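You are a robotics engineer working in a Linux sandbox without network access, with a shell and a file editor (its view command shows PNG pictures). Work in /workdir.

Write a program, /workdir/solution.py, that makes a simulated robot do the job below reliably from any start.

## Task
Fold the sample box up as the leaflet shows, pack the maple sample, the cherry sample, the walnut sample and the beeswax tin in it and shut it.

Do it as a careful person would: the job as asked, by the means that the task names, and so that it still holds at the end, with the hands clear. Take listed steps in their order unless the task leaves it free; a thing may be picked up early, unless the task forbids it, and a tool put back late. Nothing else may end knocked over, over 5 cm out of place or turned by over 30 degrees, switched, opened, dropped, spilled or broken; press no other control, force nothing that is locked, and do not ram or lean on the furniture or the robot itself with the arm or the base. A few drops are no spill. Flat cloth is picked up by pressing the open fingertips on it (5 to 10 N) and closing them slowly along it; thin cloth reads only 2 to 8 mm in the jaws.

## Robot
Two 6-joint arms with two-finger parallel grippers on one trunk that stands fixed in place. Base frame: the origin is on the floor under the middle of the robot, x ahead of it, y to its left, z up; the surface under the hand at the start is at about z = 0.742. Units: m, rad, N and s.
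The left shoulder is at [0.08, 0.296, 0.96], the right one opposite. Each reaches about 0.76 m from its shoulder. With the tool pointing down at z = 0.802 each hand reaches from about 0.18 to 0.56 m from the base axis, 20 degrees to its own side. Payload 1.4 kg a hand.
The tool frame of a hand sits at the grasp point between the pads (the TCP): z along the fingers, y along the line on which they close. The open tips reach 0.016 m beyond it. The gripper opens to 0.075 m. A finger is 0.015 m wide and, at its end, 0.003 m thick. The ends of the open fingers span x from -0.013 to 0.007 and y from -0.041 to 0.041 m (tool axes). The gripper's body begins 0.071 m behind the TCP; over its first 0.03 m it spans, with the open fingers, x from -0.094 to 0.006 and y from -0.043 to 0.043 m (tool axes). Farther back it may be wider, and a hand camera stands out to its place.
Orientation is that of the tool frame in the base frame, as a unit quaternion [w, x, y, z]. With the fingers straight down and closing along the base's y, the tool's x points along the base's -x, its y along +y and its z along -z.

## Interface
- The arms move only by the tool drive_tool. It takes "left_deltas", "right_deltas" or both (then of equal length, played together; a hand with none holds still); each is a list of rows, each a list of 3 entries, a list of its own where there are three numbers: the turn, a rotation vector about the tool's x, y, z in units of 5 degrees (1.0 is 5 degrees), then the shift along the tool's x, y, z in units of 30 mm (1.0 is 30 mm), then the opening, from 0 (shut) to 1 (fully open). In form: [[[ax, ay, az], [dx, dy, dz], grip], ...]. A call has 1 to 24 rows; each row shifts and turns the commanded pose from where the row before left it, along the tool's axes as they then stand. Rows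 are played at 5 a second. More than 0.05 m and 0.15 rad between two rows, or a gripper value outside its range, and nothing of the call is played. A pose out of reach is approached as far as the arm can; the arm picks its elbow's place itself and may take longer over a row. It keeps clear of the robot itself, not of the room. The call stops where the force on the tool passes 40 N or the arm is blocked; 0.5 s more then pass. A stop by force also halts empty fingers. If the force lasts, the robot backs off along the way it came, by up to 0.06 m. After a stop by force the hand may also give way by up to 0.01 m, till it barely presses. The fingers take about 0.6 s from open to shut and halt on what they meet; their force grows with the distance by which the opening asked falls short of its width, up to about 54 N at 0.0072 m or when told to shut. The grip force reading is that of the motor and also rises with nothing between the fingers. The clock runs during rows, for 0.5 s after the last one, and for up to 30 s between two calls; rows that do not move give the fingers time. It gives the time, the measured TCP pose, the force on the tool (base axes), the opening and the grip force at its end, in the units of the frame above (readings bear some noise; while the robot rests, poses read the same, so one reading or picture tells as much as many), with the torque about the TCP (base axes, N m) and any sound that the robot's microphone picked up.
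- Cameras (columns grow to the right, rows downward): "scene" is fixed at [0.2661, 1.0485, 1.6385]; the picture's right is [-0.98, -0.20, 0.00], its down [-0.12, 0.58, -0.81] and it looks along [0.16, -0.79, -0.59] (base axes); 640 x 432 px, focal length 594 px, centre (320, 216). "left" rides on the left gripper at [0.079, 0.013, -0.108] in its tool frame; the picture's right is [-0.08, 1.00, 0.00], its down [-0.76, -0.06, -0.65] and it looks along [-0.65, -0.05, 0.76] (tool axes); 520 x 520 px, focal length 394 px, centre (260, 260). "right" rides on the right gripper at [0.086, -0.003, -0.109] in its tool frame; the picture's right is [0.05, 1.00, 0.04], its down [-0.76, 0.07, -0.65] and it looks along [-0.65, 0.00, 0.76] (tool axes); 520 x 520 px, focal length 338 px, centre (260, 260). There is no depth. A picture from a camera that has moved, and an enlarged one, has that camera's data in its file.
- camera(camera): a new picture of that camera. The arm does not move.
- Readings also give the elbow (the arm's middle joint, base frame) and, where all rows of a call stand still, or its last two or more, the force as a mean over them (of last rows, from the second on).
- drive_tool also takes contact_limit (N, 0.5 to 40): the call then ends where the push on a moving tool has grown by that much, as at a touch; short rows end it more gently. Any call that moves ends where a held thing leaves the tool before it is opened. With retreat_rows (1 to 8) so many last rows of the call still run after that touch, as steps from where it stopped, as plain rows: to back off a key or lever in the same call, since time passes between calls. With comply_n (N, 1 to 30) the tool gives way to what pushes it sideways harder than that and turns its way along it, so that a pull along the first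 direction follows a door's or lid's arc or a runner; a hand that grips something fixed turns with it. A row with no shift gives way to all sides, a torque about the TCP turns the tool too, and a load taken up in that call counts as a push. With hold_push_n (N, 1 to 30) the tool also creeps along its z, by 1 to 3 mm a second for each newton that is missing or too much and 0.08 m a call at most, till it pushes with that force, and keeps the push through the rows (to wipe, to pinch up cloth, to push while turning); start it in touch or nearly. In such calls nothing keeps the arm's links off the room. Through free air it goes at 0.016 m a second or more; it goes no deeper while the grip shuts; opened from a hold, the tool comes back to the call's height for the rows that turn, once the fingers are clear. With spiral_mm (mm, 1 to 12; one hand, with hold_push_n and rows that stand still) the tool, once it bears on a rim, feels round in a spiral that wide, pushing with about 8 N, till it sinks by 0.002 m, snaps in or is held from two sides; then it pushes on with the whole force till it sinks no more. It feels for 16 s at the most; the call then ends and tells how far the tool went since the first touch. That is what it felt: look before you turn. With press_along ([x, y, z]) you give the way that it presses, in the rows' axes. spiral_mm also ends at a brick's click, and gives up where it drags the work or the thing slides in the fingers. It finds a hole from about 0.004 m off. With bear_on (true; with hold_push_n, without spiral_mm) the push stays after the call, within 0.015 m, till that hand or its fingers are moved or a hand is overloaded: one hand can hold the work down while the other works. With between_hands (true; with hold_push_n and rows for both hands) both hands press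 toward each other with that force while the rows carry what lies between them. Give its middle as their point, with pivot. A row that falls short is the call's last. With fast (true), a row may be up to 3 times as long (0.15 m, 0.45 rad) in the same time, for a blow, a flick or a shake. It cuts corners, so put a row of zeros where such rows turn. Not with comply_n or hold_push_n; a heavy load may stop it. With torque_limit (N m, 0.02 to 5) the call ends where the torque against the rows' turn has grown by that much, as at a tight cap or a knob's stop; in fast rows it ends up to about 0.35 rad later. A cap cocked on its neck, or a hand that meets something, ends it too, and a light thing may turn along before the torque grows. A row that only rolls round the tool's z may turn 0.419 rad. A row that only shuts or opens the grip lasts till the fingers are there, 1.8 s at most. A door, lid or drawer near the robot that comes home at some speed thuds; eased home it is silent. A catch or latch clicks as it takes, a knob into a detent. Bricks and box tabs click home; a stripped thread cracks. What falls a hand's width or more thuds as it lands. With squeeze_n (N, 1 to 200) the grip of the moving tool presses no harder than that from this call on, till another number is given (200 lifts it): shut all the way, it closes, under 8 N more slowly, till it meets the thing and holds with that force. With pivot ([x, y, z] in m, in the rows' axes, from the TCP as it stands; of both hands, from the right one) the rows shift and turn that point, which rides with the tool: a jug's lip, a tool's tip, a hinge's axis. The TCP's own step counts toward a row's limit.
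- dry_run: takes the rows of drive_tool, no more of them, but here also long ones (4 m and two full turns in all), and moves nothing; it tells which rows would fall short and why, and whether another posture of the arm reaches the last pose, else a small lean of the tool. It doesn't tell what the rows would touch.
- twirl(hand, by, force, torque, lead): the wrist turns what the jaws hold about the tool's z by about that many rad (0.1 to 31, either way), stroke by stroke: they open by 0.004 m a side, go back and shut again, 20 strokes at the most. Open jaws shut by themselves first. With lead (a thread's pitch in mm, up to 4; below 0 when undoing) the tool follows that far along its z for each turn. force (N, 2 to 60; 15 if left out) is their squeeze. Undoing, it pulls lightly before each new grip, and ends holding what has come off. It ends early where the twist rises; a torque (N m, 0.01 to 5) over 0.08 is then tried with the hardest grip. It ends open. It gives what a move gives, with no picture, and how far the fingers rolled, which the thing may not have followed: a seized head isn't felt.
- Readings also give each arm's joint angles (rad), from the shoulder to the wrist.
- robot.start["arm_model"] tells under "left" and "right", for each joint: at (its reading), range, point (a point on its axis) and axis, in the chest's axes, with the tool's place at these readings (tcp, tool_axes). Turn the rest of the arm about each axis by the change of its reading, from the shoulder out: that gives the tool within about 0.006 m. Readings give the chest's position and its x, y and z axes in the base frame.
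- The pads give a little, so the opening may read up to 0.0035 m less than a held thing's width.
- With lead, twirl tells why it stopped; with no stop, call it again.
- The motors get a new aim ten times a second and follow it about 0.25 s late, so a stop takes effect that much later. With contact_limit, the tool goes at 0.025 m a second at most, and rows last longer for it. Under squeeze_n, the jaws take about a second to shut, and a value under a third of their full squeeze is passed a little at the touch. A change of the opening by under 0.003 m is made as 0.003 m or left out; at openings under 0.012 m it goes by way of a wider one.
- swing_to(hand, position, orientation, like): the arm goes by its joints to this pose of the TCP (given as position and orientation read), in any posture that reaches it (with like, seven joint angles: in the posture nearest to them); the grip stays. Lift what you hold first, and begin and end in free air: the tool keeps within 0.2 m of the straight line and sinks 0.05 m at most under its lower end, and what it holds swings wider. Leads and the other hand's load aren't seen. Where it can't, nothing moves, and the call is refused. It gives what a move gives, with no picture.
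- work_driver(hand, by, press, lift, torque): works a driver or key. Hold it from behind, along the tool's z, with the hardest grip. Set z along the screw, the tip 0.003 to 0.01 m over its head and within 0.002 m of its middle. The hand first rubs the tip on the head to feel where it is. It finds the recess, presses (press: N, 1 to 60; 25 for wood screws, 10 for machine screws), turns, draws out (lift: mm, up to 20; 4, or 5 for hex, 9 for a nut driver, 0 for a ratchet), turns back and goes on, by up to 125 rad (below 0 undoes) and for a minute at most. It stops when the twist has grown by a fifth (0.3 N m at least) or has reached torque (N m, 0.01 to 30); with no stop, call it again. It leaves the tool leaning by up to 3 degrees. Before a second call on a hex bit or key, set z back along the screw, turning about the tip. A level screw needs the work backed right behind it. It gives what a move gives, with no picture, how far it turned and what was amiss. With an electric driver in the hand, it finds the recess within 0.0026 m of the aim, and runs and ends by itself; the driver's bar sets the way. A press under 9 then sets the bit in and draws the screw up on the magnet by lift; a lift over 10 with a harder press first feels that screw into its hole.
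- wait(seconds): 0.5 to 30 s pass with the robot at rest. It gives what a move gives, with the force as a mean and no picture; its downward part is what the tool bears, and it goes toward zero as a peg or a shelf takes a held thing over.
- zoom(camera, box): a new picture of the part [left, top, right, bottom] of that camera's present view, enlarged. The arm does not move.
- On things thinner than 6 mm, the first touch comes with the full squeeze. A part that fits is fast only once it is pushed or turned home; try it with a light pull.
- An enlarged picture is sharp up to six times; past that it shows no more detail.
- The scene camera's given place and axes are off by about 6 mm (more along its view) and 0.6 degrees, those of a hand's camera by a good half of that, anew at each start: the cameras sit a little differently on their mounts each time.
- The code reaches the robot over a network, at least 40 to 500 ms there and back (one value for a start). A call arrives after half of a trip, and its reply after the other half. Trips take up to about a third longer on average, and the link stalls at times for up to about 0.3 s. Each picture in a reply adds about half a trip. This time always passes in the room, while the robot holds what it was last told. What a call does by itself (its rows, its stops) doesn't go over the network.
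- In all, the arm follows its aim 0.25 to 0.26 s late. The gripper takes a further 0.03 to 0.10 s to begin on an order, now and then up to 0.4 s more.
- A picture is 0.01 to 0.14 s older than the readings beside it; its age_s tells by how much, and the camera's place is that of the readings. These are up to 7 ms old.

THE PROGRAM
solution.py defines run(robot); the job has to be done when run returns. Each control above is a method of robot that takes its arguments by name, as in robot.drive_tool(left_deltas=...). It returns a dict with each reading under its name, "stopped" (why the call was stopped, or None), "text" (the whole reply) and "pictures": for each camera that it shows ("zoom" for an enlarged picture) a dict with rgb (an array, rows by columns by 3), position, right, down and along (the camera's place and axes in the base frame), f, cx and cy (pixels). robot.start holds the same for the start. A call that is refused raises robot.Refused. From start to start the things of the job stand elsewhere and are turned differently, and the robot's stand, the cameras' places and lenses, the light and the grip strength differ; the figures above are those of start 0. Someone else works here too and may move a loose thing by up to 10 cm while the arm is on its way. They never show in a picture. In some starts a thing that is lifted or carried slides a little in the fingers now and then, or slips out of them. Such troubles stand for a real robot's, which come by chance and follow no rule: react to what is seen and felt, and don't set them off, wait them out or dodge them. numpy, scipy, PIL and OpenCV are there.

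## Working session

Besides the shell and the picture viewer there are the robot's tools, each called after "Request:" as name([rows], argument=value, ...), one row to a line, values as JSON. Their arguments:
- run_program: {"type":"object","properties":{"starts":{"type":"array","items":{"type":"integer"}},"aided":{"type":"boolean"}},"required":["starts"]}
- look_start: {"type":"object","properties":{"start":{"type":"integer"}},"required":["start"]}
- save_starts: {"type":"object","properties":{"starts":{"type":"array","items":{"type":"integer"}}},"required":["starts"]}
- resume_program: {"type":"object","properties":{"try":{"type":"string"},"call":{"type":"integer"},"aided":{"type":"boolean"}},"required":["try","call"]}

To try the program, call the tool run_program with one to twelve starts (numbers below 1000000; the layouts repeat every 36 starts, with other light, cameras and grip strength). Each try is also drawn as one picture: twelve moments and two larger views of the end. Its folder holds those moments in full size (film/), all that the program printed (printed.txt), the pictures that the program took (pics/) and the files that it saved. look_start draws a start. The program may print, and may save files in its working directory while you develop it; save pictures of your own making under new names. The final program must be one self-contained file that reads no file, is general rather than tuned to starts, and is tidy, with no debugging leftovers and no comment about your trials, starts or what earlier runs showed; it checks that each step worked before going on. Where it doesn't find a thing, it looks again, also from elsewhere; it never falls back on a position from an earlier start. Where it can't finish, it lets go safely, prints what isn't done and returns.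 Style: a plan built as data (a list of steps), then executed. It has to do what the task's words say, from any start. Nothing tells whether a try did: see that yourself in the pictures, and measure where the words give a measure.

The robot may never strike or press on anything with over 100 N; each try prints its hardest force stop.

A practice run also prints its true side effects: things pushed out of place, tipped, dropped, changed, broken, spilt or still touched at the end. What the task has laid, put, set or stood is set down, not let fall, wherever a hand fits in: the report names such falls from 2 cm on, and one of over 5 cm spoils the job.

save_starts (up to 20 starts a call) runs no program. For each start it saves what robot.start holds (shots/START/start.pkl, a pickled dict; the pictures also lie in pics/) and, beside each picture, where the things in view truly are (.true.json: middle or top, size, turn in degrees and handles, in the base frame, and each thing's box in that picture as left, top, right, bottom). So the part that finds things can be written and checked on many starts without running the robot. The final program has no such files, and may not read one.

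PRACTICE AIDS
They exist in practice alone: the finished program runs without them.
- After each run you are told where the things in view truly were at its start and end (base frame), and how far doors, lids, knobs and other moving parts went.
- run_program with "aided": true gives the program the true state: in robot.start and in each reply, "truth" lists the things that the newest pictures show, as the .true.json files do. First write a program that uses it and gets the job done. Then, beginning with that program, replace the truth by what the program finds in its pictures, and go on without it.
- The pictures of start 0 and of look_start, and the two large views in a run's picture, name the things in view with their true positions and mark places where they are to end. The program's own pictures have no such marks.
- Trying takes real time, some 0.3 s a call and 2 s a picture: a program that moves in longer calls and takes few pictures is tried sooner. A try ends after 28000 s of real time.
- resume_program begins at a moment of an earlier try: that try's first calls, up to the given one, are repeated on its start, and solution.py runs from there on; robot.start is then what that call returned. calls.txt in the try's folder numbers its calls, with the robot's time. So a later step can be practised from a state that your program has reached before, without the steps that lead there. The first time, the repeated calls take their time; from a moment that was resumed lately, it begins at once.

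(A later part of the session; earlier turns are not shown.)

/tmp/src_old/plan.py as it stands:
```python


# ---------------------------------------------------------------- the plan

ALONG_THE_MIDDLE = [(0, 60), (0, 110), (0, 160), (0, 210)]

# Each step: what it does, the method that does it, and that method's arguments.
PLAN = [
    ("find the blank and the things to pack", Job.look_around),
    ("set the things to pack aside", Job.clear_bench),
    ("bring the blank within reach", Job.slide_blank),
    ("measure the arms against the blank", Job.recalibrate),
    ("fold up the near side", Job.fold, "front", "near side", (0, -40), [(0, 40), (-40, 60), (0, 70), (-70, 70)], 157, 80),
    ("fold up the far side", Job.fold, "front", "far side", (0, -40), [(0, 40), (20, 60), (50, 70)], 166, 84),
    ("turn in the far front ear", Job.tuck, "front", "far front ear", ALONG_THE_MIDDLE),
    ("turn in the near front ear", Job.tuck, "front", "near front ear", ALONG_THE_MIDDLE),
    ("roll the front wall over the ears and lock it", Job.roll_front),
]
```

```bash
cd /workdir && ls && wc -l src/*.py
```

```text
exp
mk
out
outs
pics
runs
shots
solution.py
src
src_ctx8
start0
tools
    85 src/arm.py
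   217 src/carton.py
    81 src/dev.py
    60 src/dev0.py
   407 src/fold.py
     4 src/head.py
   155 src/items.py
   242 src/job.py
    88 src/job0.py
   141 src/kin.py
   166 src/pack.py
    33 src/plan.py
   269 src/rig.py
   205 src/see.py
   110 src/space.py
   158 src/survey.py
  2421 total
```

```bash
cd /workdir && cat src/fold.py && cat src/plan.py
```

```text
# ---------------------------------------------------------------- folding

ROLLED = ("front wall", "wall top", "inner wall")
FRONT_WORK, BACK_WORK = 0.07, -0.01
STAND_OFF = pose(None, (0.03, 0, -0.06))


def springback(angle):
    """By how many degrees a crease opens again after it was bent that far."""
    return min(angle, 0.42 * angle + 6)


def corner_drop(R):
    """How far the middle of a leaning fingertip stands above its lower corner."""
    return 0.005 * abs(R[2, 0]) * EZ


class Crease:
    """A panel's crease, at the spot where it is worked by a finger that slants outward by some degrees."""

    DEPTH, BEHIND = 0.014, 0.012

    def __init__(self, carton, name, spot=(0, 0), slant=0):
        panel, T = carton.panels[name], carton.place
        self.name, self.slant, self.width = name, slant, np.ptp(panel.corners @ panel.axis)
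        self.length = max(np.max((carton.panels[other].corners - panel.crease) @ panel.out) for other in carton.carried_by(name))
        self.out, self.axis = T[:3, :3] @ panel.out, T[:3, :3] @ panel.axis
        self.origin = apply(T, panel.crease)
        self.origin += self.axis * (self.axis @ (carton.at(*spot, 0) - self.origin))

    def radial(self, angle):
        return cosd(angle) * self.out + sind(angle) * EZ

    def normal(self, angle):
        return self.radial(angle + 90)

    def finger(self, R, gap):
        """The tip of the outer finger's pad in the tool frame."""
        return TIP + np.sign(R[:, 1] @ self.out) * gap / 2 * EY

    def straddles(self):
        """(Cost, orientation) of a hand whose jaws close across the crease."""
        for side, lean in itertools.product((1, -1), range(-40, 41, 10)):
            yield lean ** 2 / 30, turn(self.axis, -self.slant) @ turn(self.out, lean) @ tool_axes(-EZ, side * self.axis)

    def above(self, R):
        return tip_at(R, self.origin + 0.02 * self.out + 0.08 * EZ)

    def pinched(self, R, roll):
        """The pose with the inner fingertip on the card just behind the crease and the outer one at the panel's edge."""
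        point = self.origin - self.BEHIND * self.out + CARD / 2 * EZ + corner_drop(R)
        return tip_at(turn(self.axis, roll) @ R, point, self.finger(R, -self.length - self.BEHIND))

    def pushed(self, angle, moment=0.0):
        """Where the tip of a finger is that holds the panel at an angle, and the force that it needs."""
        corner = self.origin + self.length * self.radial(angle) - CARD / 2 * self.normal(angle)
        if angle > 90 - self.slant:
            return corner - self.DEPTH * self.radial(angle), moment / (self.length - self.DEPTH) * self.normal(angle)
        way, depth = self.normal(max(angle, 80 - 1.5 * self.slant)), min(self.DEPTH, self.length * sind(angle) / cosd(self.slant))
        return corner - depth * self.radial(90 - self.slant), moment / self.length * way / (way @ self.normal(angle))

    def stages(self, R, start, peak):
        """Poses that a hand passes as it pushes the panel from one angle to another."""
        return [self.above(R)] + [tip_at(R, self.pushed(angle)[0] + outside * self.out, self.finger(R, gap))
                                  for angle, gap, outside in ((start, 0.066, 0.008), (min(80, peak), 0.035, 0), (peak, 0.035, 0))]

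    def angle_at(self, point):
        """The angle at which the panel is held by a finger with its tip at this point."""
        run, rise = (point - self.origin) @ self.radial(-self.slant), (point - self.origin) @ self.normal(-self.slant)
        if run > CARD / 2:
            return np.degrees(np.arccos(min(1, (run - CARD / 2) / self.length))) - self.slant
        return np.degrees(np.arctan2(-run, rise) + np.arcsin(CARD / 2 / max(np.hypot(run, rise), CARD))) + 90 - self.slant


class Job(Bench):
    stiffness = 0.026

    def hand(self, role):
        """The hand at the box's "front" or the one at its "lid"."""
        return HANDS[(role == "lid") == (self.carton.near > 0)]

    def slide_blank(self):
        """Drags the flat blank to its workplace with the fingertips of both hands."""
        carton, rig, target = self.carton, self.rig, self.workplace(FRONT_WORK)
        for hand in HANDS:
            self.park(hand)
            self.set_gap(hand, 0)
        for _ in range(4):
            middle = pose(None, (0, 0.07, 0))
            miss = difference(carton.place @ middle, target @ middle)
            print('slide miss', miss[:2]*1000, np.degrees(miss[5:])) #D
            if np.linalg.norm(miss[:2]) < 0.015 and abs(miss[5]) < 0.06:
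                return
            motions = [blend(carton.place @ middle, target @ middle, share) @ inverse(carton.place @ middle)
                       for share in np.linspace(0, 1.08, 7)]
            ways = {}
            for role, lidwards in (("front", (-60, -105)), ("lid", (200, 260, 305))):
                hand, options = self.hand(role), []
                for nearer, lidward in itertools.product((0, 65), lidwards):
                    track = [apply(motion, carton.at(nearer, lidward, 1.5)) for motion in motions]
                    points = (track[0] + 0.03 * EZ, *track[::3], track[-1] + 0.06 * EZ)
                    options += [Option(2 * cost + nearer / 30, [tip_at(R, point) for point in points], (R, track))
                                for cost, R in self.leanings(hand, track[3], 30) if self.tabletop.room(np.array(track)) > 0.015]
                option = self.choose(hand, options, still=2)
                self.travel(hand, option.postures[0])
                R, track = option.detail
                pull = 5 * (track[-1] - track[0]) / max(0.008, np.linalg.norm(track[-1] - track[0]))
                ways[hand] = [Goal(option.poses[1], -11 * EZ, TIP)] + [Goal(tip_at(R, p), pull - 11 * EZ, TIP) for p in track[1:]]
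            rig.move({hand: [Goal(way[0].pose)] + way for hand, way in ways.items()}, speed=0.03)
            for _ in range(3):
                lags = {hand: (apply(way[-1].pose, TIP) - apply(rig.tool(hand), TIP)) * (1, 1, 0) for hand, way in ways.items()}
                print('    lags', [l*1000 for l in lags.values()]) #D
                if np.abs(list(lags.values())).max() < 0.005:
                    break
                rig.move({hand: Goal(pose(None, np.clip(lag, -0.02, 0.02)) @ rig.aim(hand), rig.arms[hand].load[:3], TIP)
                          for hand, lag in lags.items()}, speed=0.03)
            stand = {hand: rig.tool(hand) for hand in HANDS}
            rig.move({hand: [Goal(T, -7 * EZ, TIP), Goal(T), Goal(raised(T, 0.05), rows=3)] for hand, T in stand.items()})
            self.park(self.hand("lid"))
            self.viewpoint(self.hand("front"), apply(target, (0, 0.04, 0)), carton.way(1, -1, 0))
            carton.place = target.copy()
            self.watch(self.hand("front"), reach=0.12)
        raise Failure("the blank doesn't slide to its place")

    def prise(self, name, pinches, spots, least=15):
        """Starts the first panel: one hand springs its edge off the table in a pinch, a slanting finger of the other gets under it."""
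        rig, carton, pincher, lifter = self.rig, self.carton, self.hand("lid"), self.hand("front")
        if carton.angles[name] >= least:
            return
        pinching, lifting = [], []
        for cost, *spot in pinches:
            crease = Crease(carton, name, spot)
            pinching += [Option(cost + 1.5 * more, [crease.above(R), crease.pinched(R, -5), crease.pinched(R, 7)], (R, spot))
                         for more, R in crease.straddles()]
        for (cost, *spot), slant in itertools.product(spots, (30, 22, 15)):
            crease = Crease(carton, name, spot, slant)
            lifting += [Option(cost + more + 2 * (30 - slant), crease.stages(R, 0, 70), (R, spot, slant)) for more, R in crease.straddles()]
        self.free_hands()
        lift, pinch = self.team(self.feasible(lifter, lifting, 0.07, but=carton.carried_by(name)),
                                self.feasible(pincher, pinching, 0.063, press=22))
        self.approach(pincher, pinch, 0.063)
        self.approach(lifter, lift, 0.07, joining=True)
        self.watch(*HANDS, reach=0.006)
        self.unsure = {name: (0, 50)}
        R, crease = lift.detail[0], Crease(carton, name, *lift.detail[1:])
        self.touch_down(lifter, crease, R, 0.07)
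        pressing = self.spring(pincher, pinch.detail[0], Crease(carton, name, pinch.detail[1]))
        tip = crease.finger(R, 0.07)
        rig.move({lifter: Goal(tip_at(R, crease.pushed(10)[0] + corner_drop(R), tip), -4.5 * crease.out, tip, rows=6)}, speed=0.02, rest=1)
        s1(self, lifter, tip, 'under'); print(angles(rig.robot)); peek(self, lifter, 'under') #D
        rig.move({pincher: pressing})
        s1(self, lifter, tip, 'alone'); print(angles(rig.robot)) #D
        carton.angles[name] = 10.0
        self.sweep(lifter, R, crease, 70, under=True)
        self.let_go(pincher, 0.08)
        self.watch(*HANDS)
        if carton.angles[name] < least:
            raise Failure(f"the {name} doesn't come off the table")

    def touch_down(self, hand, crease, R, gap):
        """Sets the outer fingertip on the table beside a flat panel, and takes the crease's height from there."""
        rig, tip = self.rig, crease.finger(R, gap)
        T = tip_at(R, crease.pushed(0)[0] + 0.009 * crease.out + corner_drop(R), tip)
        rig.move({hand: Goal(raised(T, 0.008), opening=gap)}, speed=0.08)
        self.settle(hand, Goal(raised(T, 0.008)), 0.002)
        level, T = apply(T, tip)[2], raised(rig.aim(hand), -0.008)
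        for depth in (0.001, 0.005, 0.009):
            rig.move({hand: Goal(raised(T, -depth), -2 * EZ, tip, rows=2)}, speed=0.04, rest=1)
            s1(self, hand, tip, 'touch') #D
            if rig.push(hand, tip)[2] < -1.5:
                break
        lower = apply(rig.tool(hand), tip)[2] - level
        crease.origin[2] += lower
        rig.move({hand: Goal(raised(T, level + lower - apply(T, tip)[2]))})

    def spring(self, hand, R, crease):
        """Pinches a panel between its edge and a fingertip behind the crease and rolls the hand. Gives the goal that frees the edge."""
        rig, span = self.rig, crease.length + crease.BEHIND
        outer, tipped = crease.finger(R, span), turn(crease.axis, -6) @ R

        def goal(roll, opening=None, push=4):
            return Goal(crease.pinched(R, roll), -23 * EZ - push * crease.out, crease.finger(R, -span), opening, 2)

        self.touch_down(hand, crease, tipped, span)
        rig.move({hand: Goal(tip_at(tipped, crease.pushed(0)[0] + corner_drop(R), outer), -2.5 * EZ - 6 * crease.out, outer, rows=6)}, speed=0.02, rest=1)
        s1(self, hand, outer, 'edge') #D
        rig.move({hand: [goal(-3.5), goal(-3.5, span - 0.0045), *map(goal, (0, 3.5, 7))]})
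        print('     sprung', mm(self, apply(rig.tool(hand), crease.finger(R, -rig.gap(hand)))), rig.gap(hand), rig.reply[hand+'_gripper_force'], angles(rig.robot)) #D
        return goal(7, span + 0.007, -2)

    def lever(self, role, name, pins, handles, tilt, lags=(0, 0.3, 0.6, 0.9), least=12):
        """Starts a flat panel's crease: one hand pins the panel to the table, the other tilts the box up by a wall."""
        hand, rig, carton = self.hand(role), self.rig, self.carton
        crease, risen, options = Crease(carton, name), copy.copy(carton), []

        def tilted(T, angle, lag=0.0):
            """A pose that goes along with the box, but for a share of the turn, by which the wall bends or swivels in the jaws."""
            pivot = T[:3, 3] if abs(T[:3, 1] @ crease.axis) > 0.7 else apply(withdrawn(T, -0.028), TIP)
            return about(crease.origin, turn(crease.axis, -angle)) @ about(pivot, turn(crease.axis, lag * angle)) @ T

        for (cost, T), lag in itertools.product(self.clasps(handles), lags):
            options.append(Option(cost + 40 * lag, [withdrawn(T), T, tilted(T, tilt / 2, lag), tilted(T, tilt, lag)], lag))
        risen.place = tilted(carton.place, tilt)
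        self.free_hands()
        lifters = self.feasible(hand, options, 0.03, but=carton.carried_by(*handles))
        option = self.hold(other_hand(hand), pins, lifters, 14, risen.blocks(but=carton.carried_by(name)))
        T, lag, rest = option.poses[1], option.detail, tilt - springback(tilt)
        print('    lag', lag) #D
        self.approach(hand, option, 0.034, joining=True)
        self.clasp(hand, option, 0, 10 if lag else 30)
        self.unsure = {name: (0, 45)}
        for angle in (10, 20, 30, 40, tilt): rig.move({hand: [Goal(tilted(T, angle, lag), 1.5 * EZ)]}, speed=0.06); s1(self, hand); print(angle, angles(rig.robot)) #D
        peek(self, tag='lever') #D
        rig.move({hand: [Goal(tilted(T, angle, lag)) for angle in np.linspace(tilt, rest, 4)]}, speed=0.08)
        self.let_go(other_hand(hand), 0.08)
        rig.move({hand: [Goal(tilted(T, angle, lag)) for angle in np.linspace(rest, 0, 4)]}, speed=0.06, rest=1)
        self.let_go(hand)
        self.watch(*HANDS)
        if carton.angles[name] < least:
            raise Failure(f"the {name} stays flat")

    def sweep(self, hand, R, crease, peak, under=False):
        """Pushes a raised panel over to an angle with the pad of one finger, and eases it back."""
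        rig, start = self.rig, self.carton.angles[crease.name]
        wide, lift = max(0.035, crease.length * cosd(start) + 0.019), corner_drop(R)

        def goal(angle, share=1.0, extra=0.0):
            gap = np.interp(angle, (start, max(80, start + 1)), (wide, 0.035))
            point, force = crease.pushed(angle, self.stiffness * crease.width * springback(max(angle, 90)))
            tip, force = crease.finger(R, gap), force * np.interp(angle - start, (0, 25), (0.8, 1.05))
            return Goal(tip_at(R, point + lift, tip), share * force + extra * unit(force), tip, gap)

        first = goal(start, 0)
        beside = pose(None, 0.008 * crease.out) @ first.pose
        if not under:
            rig.move({hand: [Goal(withdrawn(beside, 0.035), opening=first.opening), Goal(beside), first]}, speed=0.06)
        angle, extra = start, 0.0
        if start < 60:
            rig.move({hand: [goal(angle) for angle in (start, *np.linspace(start, 60, 7))]}, speed=0.02)
            angle = 60
            s1(self, hand, crease.finger(R, rig.gap(hand)), '60') #D
        for _ in range(14):
            aim = min(angle + 10, peak)
            rig.move({hand: goal(aim, min(1, (aim - start) / springback(aim)), extra)}, speed=0.02)
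            tip = apply(rig.tool(hand), crease.finger(R, rig.gap(hand))) - lift
            angle = crease.angle_at(tip)
            if 0: print('     %.0f is %.0f r %.0f' % (aim, angle, 1000 * np.linalg.norm(np.cross(tip - crease.origin, crease.axis))), 'ff', dirn(self, rig.arms[hand].load[:3]), 'push', dirn(self, rig.push(hand, crease.finger(R, 0.035))), true_angle(self, crease.name)) #D
            if angle > min(peak - 1.5, aim + 18, 165):
                break
            extra = np.clip(extra + np.interp(angle, (100, 140), (0.1, 0.4)) * (aim + 3 - angle), -2, 16)
        if peak > 165:
            angle = peak
            rig.move({hand: goal(peak, 1, 12)}, speed=0.02, rest=3)
        peek(self, hand, 'peak') #D
        rest = angle - springback(angle)
        back = [goal(step, max(0, 0.7 * (step - rest) / (angle - rest))) for step in np.linspace(angle, rest - 12, 8)]
        rig.move({hand: back + [Goal(withdrawn(back[-1].pose, 0.045)), Goal(crease.above(R))]}, speed=0.05, rest=1)
        self.carton.angles[crease.name] = rest

    def fold(self, role, name, spots, holds, peak, least):
        """Folds a panel over to a peak angle, at one of the spots, so that it stays at the least angle or more."""
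        hand, carton, options = self.hand(role), self.carton, []
        for cost, *spot in spots:
            crease = Crease(carton, name, spot)
            options += [Option(cost + more, crease.stages(R, carton.angles[name], peak), (R, spot)) for more, R in crease.straddles()]
        self.free_hands()
        option = self.hold(other_hand(hand), holds, self.feasible(hand, options, 0.06, but=carton.carried_by(name)))
        R, spot = option.detail
        self.travel(hand, option.postures[0])
        self.watch(hand, reach=0.006)
        for _ in range(3):
            self.unsure = {name: (0, 120), **{ear: (-55, 5) for ear in carton.carried_by(name)[1:]}}
            self.sweep(hand, R, Crease(carton, name, spot), peak)
            self.watch(hand)
            if carton.angles[name] >= least:
                return
        raise Failure(f"the {name} doesn't stay up")

    def on_ear(self, name, angle, facing, lean):
        """The pose of a hand that has an ear between its jaws."""
        ear = self.carton.panels[name]
        up = self.carton.panels[ear.parent].out
        R = turn(ear.axis, max(0, -angle)) @ tool_axes(-up, facing * ear.out) @ turn(EY, lean)
        return (self.carton.frames({name: angle, ear.parent: 92})[name]
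                @ tip_at(R, ear.crease + (0.041 + 0.003 * facing) * ear.out + 0.045 * up, vec(-0.007, 0, -0.002)))

    def tuck(self, role, name, holds, peak=160, least=75):
        """Twists an ear inward between the jaws, so far that it stays at about a right angle."""
        hand, rig, carton = self.hand(role), self.rig, self.carton
        side, start, options = carton.panels[name].parent, carton.angles[name], []
        for facing, first, last in itertools.product((1, -1), range(-30, 31, 15), range(-30, 31, 15)):
            def grasp(angle, facing=facing, leans=(first, last)):
                return self.on_ear(name, angle, facing, np.interp(angle, (0, 150), leans))
            poses = [raised(grasp(start), 0.05)] + [grasp(angle) for angle in np.linspace(start, peak + 3, 5)] + [raised(grasp(85), 0.05)]
            options.append(Option((abs(first) + abs(last) + abs(first - last)) / 4, poses, grasp))
        self.free_hands()
        workers = self.feasible(hand, options, 0.026, but=[name, side])
        option = (self.hold_by if isinstance(holds, dict) else self.hold)(other_hand(hand), holds, workers)
        grasp = option.detail
        self.set_gap(hand, 0.04)
        self.travel(hand, option.postures[0])
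        self.watch(hand, reach=0.006)
        for _ in range(3):
            self.unsure = {side: (55, 100), name: (-45, 130)}
            first, start, rest = grasp(carton.angles[name]), max(carton.angles[name], 0), peak - 4 - springback(peak)
            rig.move({hand: [Goal(raised(first, 0.04)), Goal(first), Goal(grasp(start), opening=0.02), Goal(grasp(start), opening=0.005, rows=3)]}, speed=0.06)
            rig.move({hand: [Goal(grasp(angle)) for angle in np.linspace(start, peak, 12)]}, speed=0.04, rest=1)
            s1(self, hand); print('      ', np.degrees(difference(rig.aim(hand), rig.tool(hand))[3:]), angles(rig.robot)) #D
            rig.move({hand: [Goal(grasp(angle), opening=gap) for angle, gap in np.linspace((peak - 5, 0.013), (rest, 0.03), 6)]
                      + [Goal(raised(grasp(rest), 0.05))]}, speed=0.06, rest=1)
            carton.angles[name] = rest
            self.watch(hand)
            if carton.angles[name] >= least:
                return
            peak = min(peak + least + 8 - carton.angles[name], 170)
        raise Failure(f"the {name} doesn't stay in")

    def rolling(self, R, angles, gap):
        """The goal for the leading finger that holds the front wall, its top and the inner wall at these angles."""
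        carton, depth, total = self.carton, 0.019, sum(angles)
        frames, inward = carton.frames(dict(zip(ROLLED, angles))), carton.way(0, 1, 0)
        T = frames["inner wall"]
        contact = apply(T, (0, -0.1873 + depth * np.interp(total, (100, 120), (0, 1)), -CARD / 2))
        tip = contact - np.interp(total, (100, 120), (1, 0)) * (min(depth, contact[2] - self.table) * EZ + 0.27 * depth * inward) - 0.003 * inward
        force = np.interp(angles[0], (15, 60), (3.8, 2.6)) * inward + np.interp(angles[0], (0, 30, 85), (1, 0, -1.5)) * EZ
        point = TIP + np.sign(R[:, 1] @ inward) * gap / 2 * EY
        return Goal(tip_at(R, tip + corner_drop(R), point), force, point, gap)

    def roll_front(self, holds):
        hand, rig, carton = self.hand("front"), self.rig, self.carton
        crease = Crease(carton, "wall top")
        options = [Option(cost, [crease.above(R), *(self.rolling(R, angles, 0.045).pose
                                                    for angles in ((0, 15, 0), (45, 40, 5), (90, 60, 10), (90, 90, 80)))], R)
                   for cost, R in crease.straddles()]
        self.free_hands()
        option = self.hold(other_hand(hand), holds, self.feasible(hand, options, 0.066, but=ROLLED))
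        R = option.detail
        self.travel(hand, option.postures[0])
        self.watch(hand, reach=0.006)
        self.R = R; checkpoint(self, 'pried') #D
        self.roll(hand, R)
        for name in (*ROLLED, "near side", "far side", "near front ear", "far front ear"):
            carton.angles[name] = 90.0
            carton.locked.add(name)
        if not borne_out(self.watch(hand), ROLLED):
            raise Failure("the front wall doesn't stay rolled")

    def roll(self, hand, R):
        """Pushes the front wall up by the inner wall's edge, and goes on over the ears and down."""
        rig, carton, inward = self.rig, self.carton, self.carton.way(0, 1, 0)

        def finger(gap):
            return TIP + np.sign(R[:, 1] @ inward) * gap / 2 * EY

        def reached():
            return carton.measure(apply(rig.tool(hand), finger(rig.gap(hand))) - corner_drop(R))[1:]

        def goal(lidward, up, push, press, gap=0.066):
            point = carton.at(0, lidward, up) + corner_drop(R)
            return Goal(tip_at(R, point, finger(gap)), push * inward - press * EZ, finger(gap), gap)

        def tell(tag): print('    ', tag, reached(), 'g%.1f' % (rig.gap(hand) * 1000), dirn(self, rig.push(hand, finger(rig.gap(hand)))), angles(rig.robot)) #D
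        start = vec(*(carton.angles[name] for name in ROLLED))
        first = pose(None, carton.way(0, -0.007, 0)) @ self.rolling(R, start, 0.012).pose
        rig.move({hand: [Goal(raised(first, 0.03), opening=0.012), Goal(first)]}, speed=0.06)
        top, inner = max(40, start[1] + 12), start[2] + 11
        stages = [(*start, 0.012), (start[0] + 6, start[1] + 12, inner - 5, 0.012), (max(35, start[0] + 10), top, inner, 0.03), (85, top + 10, inner, 0.06)]
        rig.move({hand: [self.rolling(R, values[:3], values[3]) for a, b in zip(stages, stages[1:]) for values in np.linspace(a, b, 5)[1:]]}, speed=0.025)
        tell('up') #D
        for press in (8, 8, 12, 15):
            for g in (goal(-51, 64, 1.5, 3.5), goal(-48, 54, 1.5, 5), goal(-48, 42, 1.5, press)):
                rig.move({hand: g}, speed=0.025)
                tell('') #D
            if reached()[1] < 46:
                break
            rig.move({hand: goal(-54, 72, 2, 2)}, speed=0.025)
            tell('ease') #D
        rig.move({hand: [goal(-50, 38, 0, 6, 0.04), goal(-57, 30, 0, 5, 0.027), goal(-57, 10, 0, 4, 0.027)]}, speed=0.025)
        tell('down') #D
        rig.clicks = 0
        shut = goal(-73, 14, 2, 0, 0.01)
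        shut.opening = 0
        rig.move({hand: shut}, speed=0.025, rest=5, squeeze_n=40)
        rig.move({hand: shut}, rest=3, squeeze_n=200)
        tell('shut') #D
        T = rig.tool(hand)
        tilted = about(apply(T, TIP), turn(np.cross(EZ, inward), 9)) @ T
        rig.move({hand: [Goal(T, -18 * EZ), Goal(tilted, -18 * EZ, rows=5), Goal(T, rows=5), Goal(T, opening=0.035, rows=3),
                         Goal(raised(T, 0.055))]}, speed=0.06)
        self.set_gap(hand, 0)
        top = tip_at(R, carton.at(0, -75, 54))
        rig.move({hand: [Goal(top), Goal(top, -27 * EZ, TIP), Goal(top, -27 * EZ, TIP, rows=2), Goal(top), Goal(raised(top, 0.05))]}, speed=0.06)
        tell('locked %d' % rig.clicks) #D

    def lidding(self, wall, lid, depth, share=1.0, nearer=0):
        """The goal for the finger that holds back wall and lid at these angles, its tip that far past the lid's edge."""
        carton, front, angle = self.carton, self.carton.way(0, -1, 0), wall + lid
        T = carton.frames({"back wall": wall, "lid": lid})["lid"]
        edge = 0.328 if carton.angles["flap"] < 45 else 0.2855
        R = turn(np.cross(front, EZ), 30) @ tool_axes(-EZ, carton.way(1, 0, 0))
        gap = np.interp(angle, (90, 120), (0.066, 0.045))
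        tip = apply(T, (carton.near * nearer, edge, -CARD / 2)) + depth / 1000 * (R[:, 2] if angle < 60 else -T[:3, 1])
        rise = np.interp(angle, (30, 60, 100, 130, 180), (45, 30, -10, -50, -80))
        point = TIP - np.sign(R[:, 1] @ front) * gap / 2 * EY
        return Goal(tip_at(R, tip, point), share * 1.2 * (cosd(rise) * front + sind(rise) * EZ), point, gap)


# ---------------------------------------------------------------- the plan

def spots(nearers, lidwards, best, per_cm=2.5):
    """Places on the box (cost, mm nearer, mm lidward), dearer with their distance from the best one."""
    return [(per_cm * np.hypot(u - best[0], v - best[1]) / 10, u, v) for u in nearers for v in lidwards]


ON_BASE = spots((-35, 0, 35), (15, 40, 60), (0, 0))
ON_LID = spots((-35, 0, 35), (155, 175, 200), (0, 210))
ALONG_MIDDLE = spots((0,), (50, 110, 160, 210), (0, 50), 0.4)
ALONG_SIDE = spots((0,), (-68, -45, -20), (0, 0), 1.5)
ALONG_WING = spots((0,), (235, 252), (0, 225), 1.5)
ALONG_FLAP = spots((-40, 0, 40), (300,), (0, 300), 1.5)

# Each step: what it does, the method that does it, and that method's arguments.
PLAN = [
    ("find the blank and the things to pack", Job.look_around),
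    ("set the things to pack aside", Job.clear_bench),
    ("bring the blank within reach", Job.slide_blank),
    ("measure the arms against the blank", Job.recalibrate),
    ("fold up the near side", Job.fold, "front", "near side", ALONG_SIDE, ON_BASE, 157, 80),
    ("fold up the far side", Job.fold, "front", "far side", ALONG_SIDE, ON_BASE, 166, 84),
    ("turn in the far front ear", Job.tuck, "front", "far front ear", ALONG_MIDDLE),
    ("turn in the near front ear", Job.tuck, "front", "near front ear", ALONG_MIDDLE),
    ("roll the front wall over the ears and lock it", Job.roll_front, ON_BASE),
    ("turn in the far back ear", Job.tuck, "lid", "far back ear", spots((96.5,), (-45, -20), (96.5, 0), 0.5), "near side"),
    ("turn in the near back ear", Job.tuck, "lid", "near back ear", spots((-96.5,), (-45, -20), (-96.5, 0), 0.5), "far side"),
    ("fold in the near wing", Job.fold, "lid", "near wing", ALONG_WING, ON_LID, 177, 88),
    ("fold in the far wing", Job.fold, "lid", "far wing", ALONG_WING, ON_LID, 177, 88),
    ("fold in the flap", Job.fold, "lid", "flap", ALONG_FLAP, ON_LID, 135, 62),
]
```

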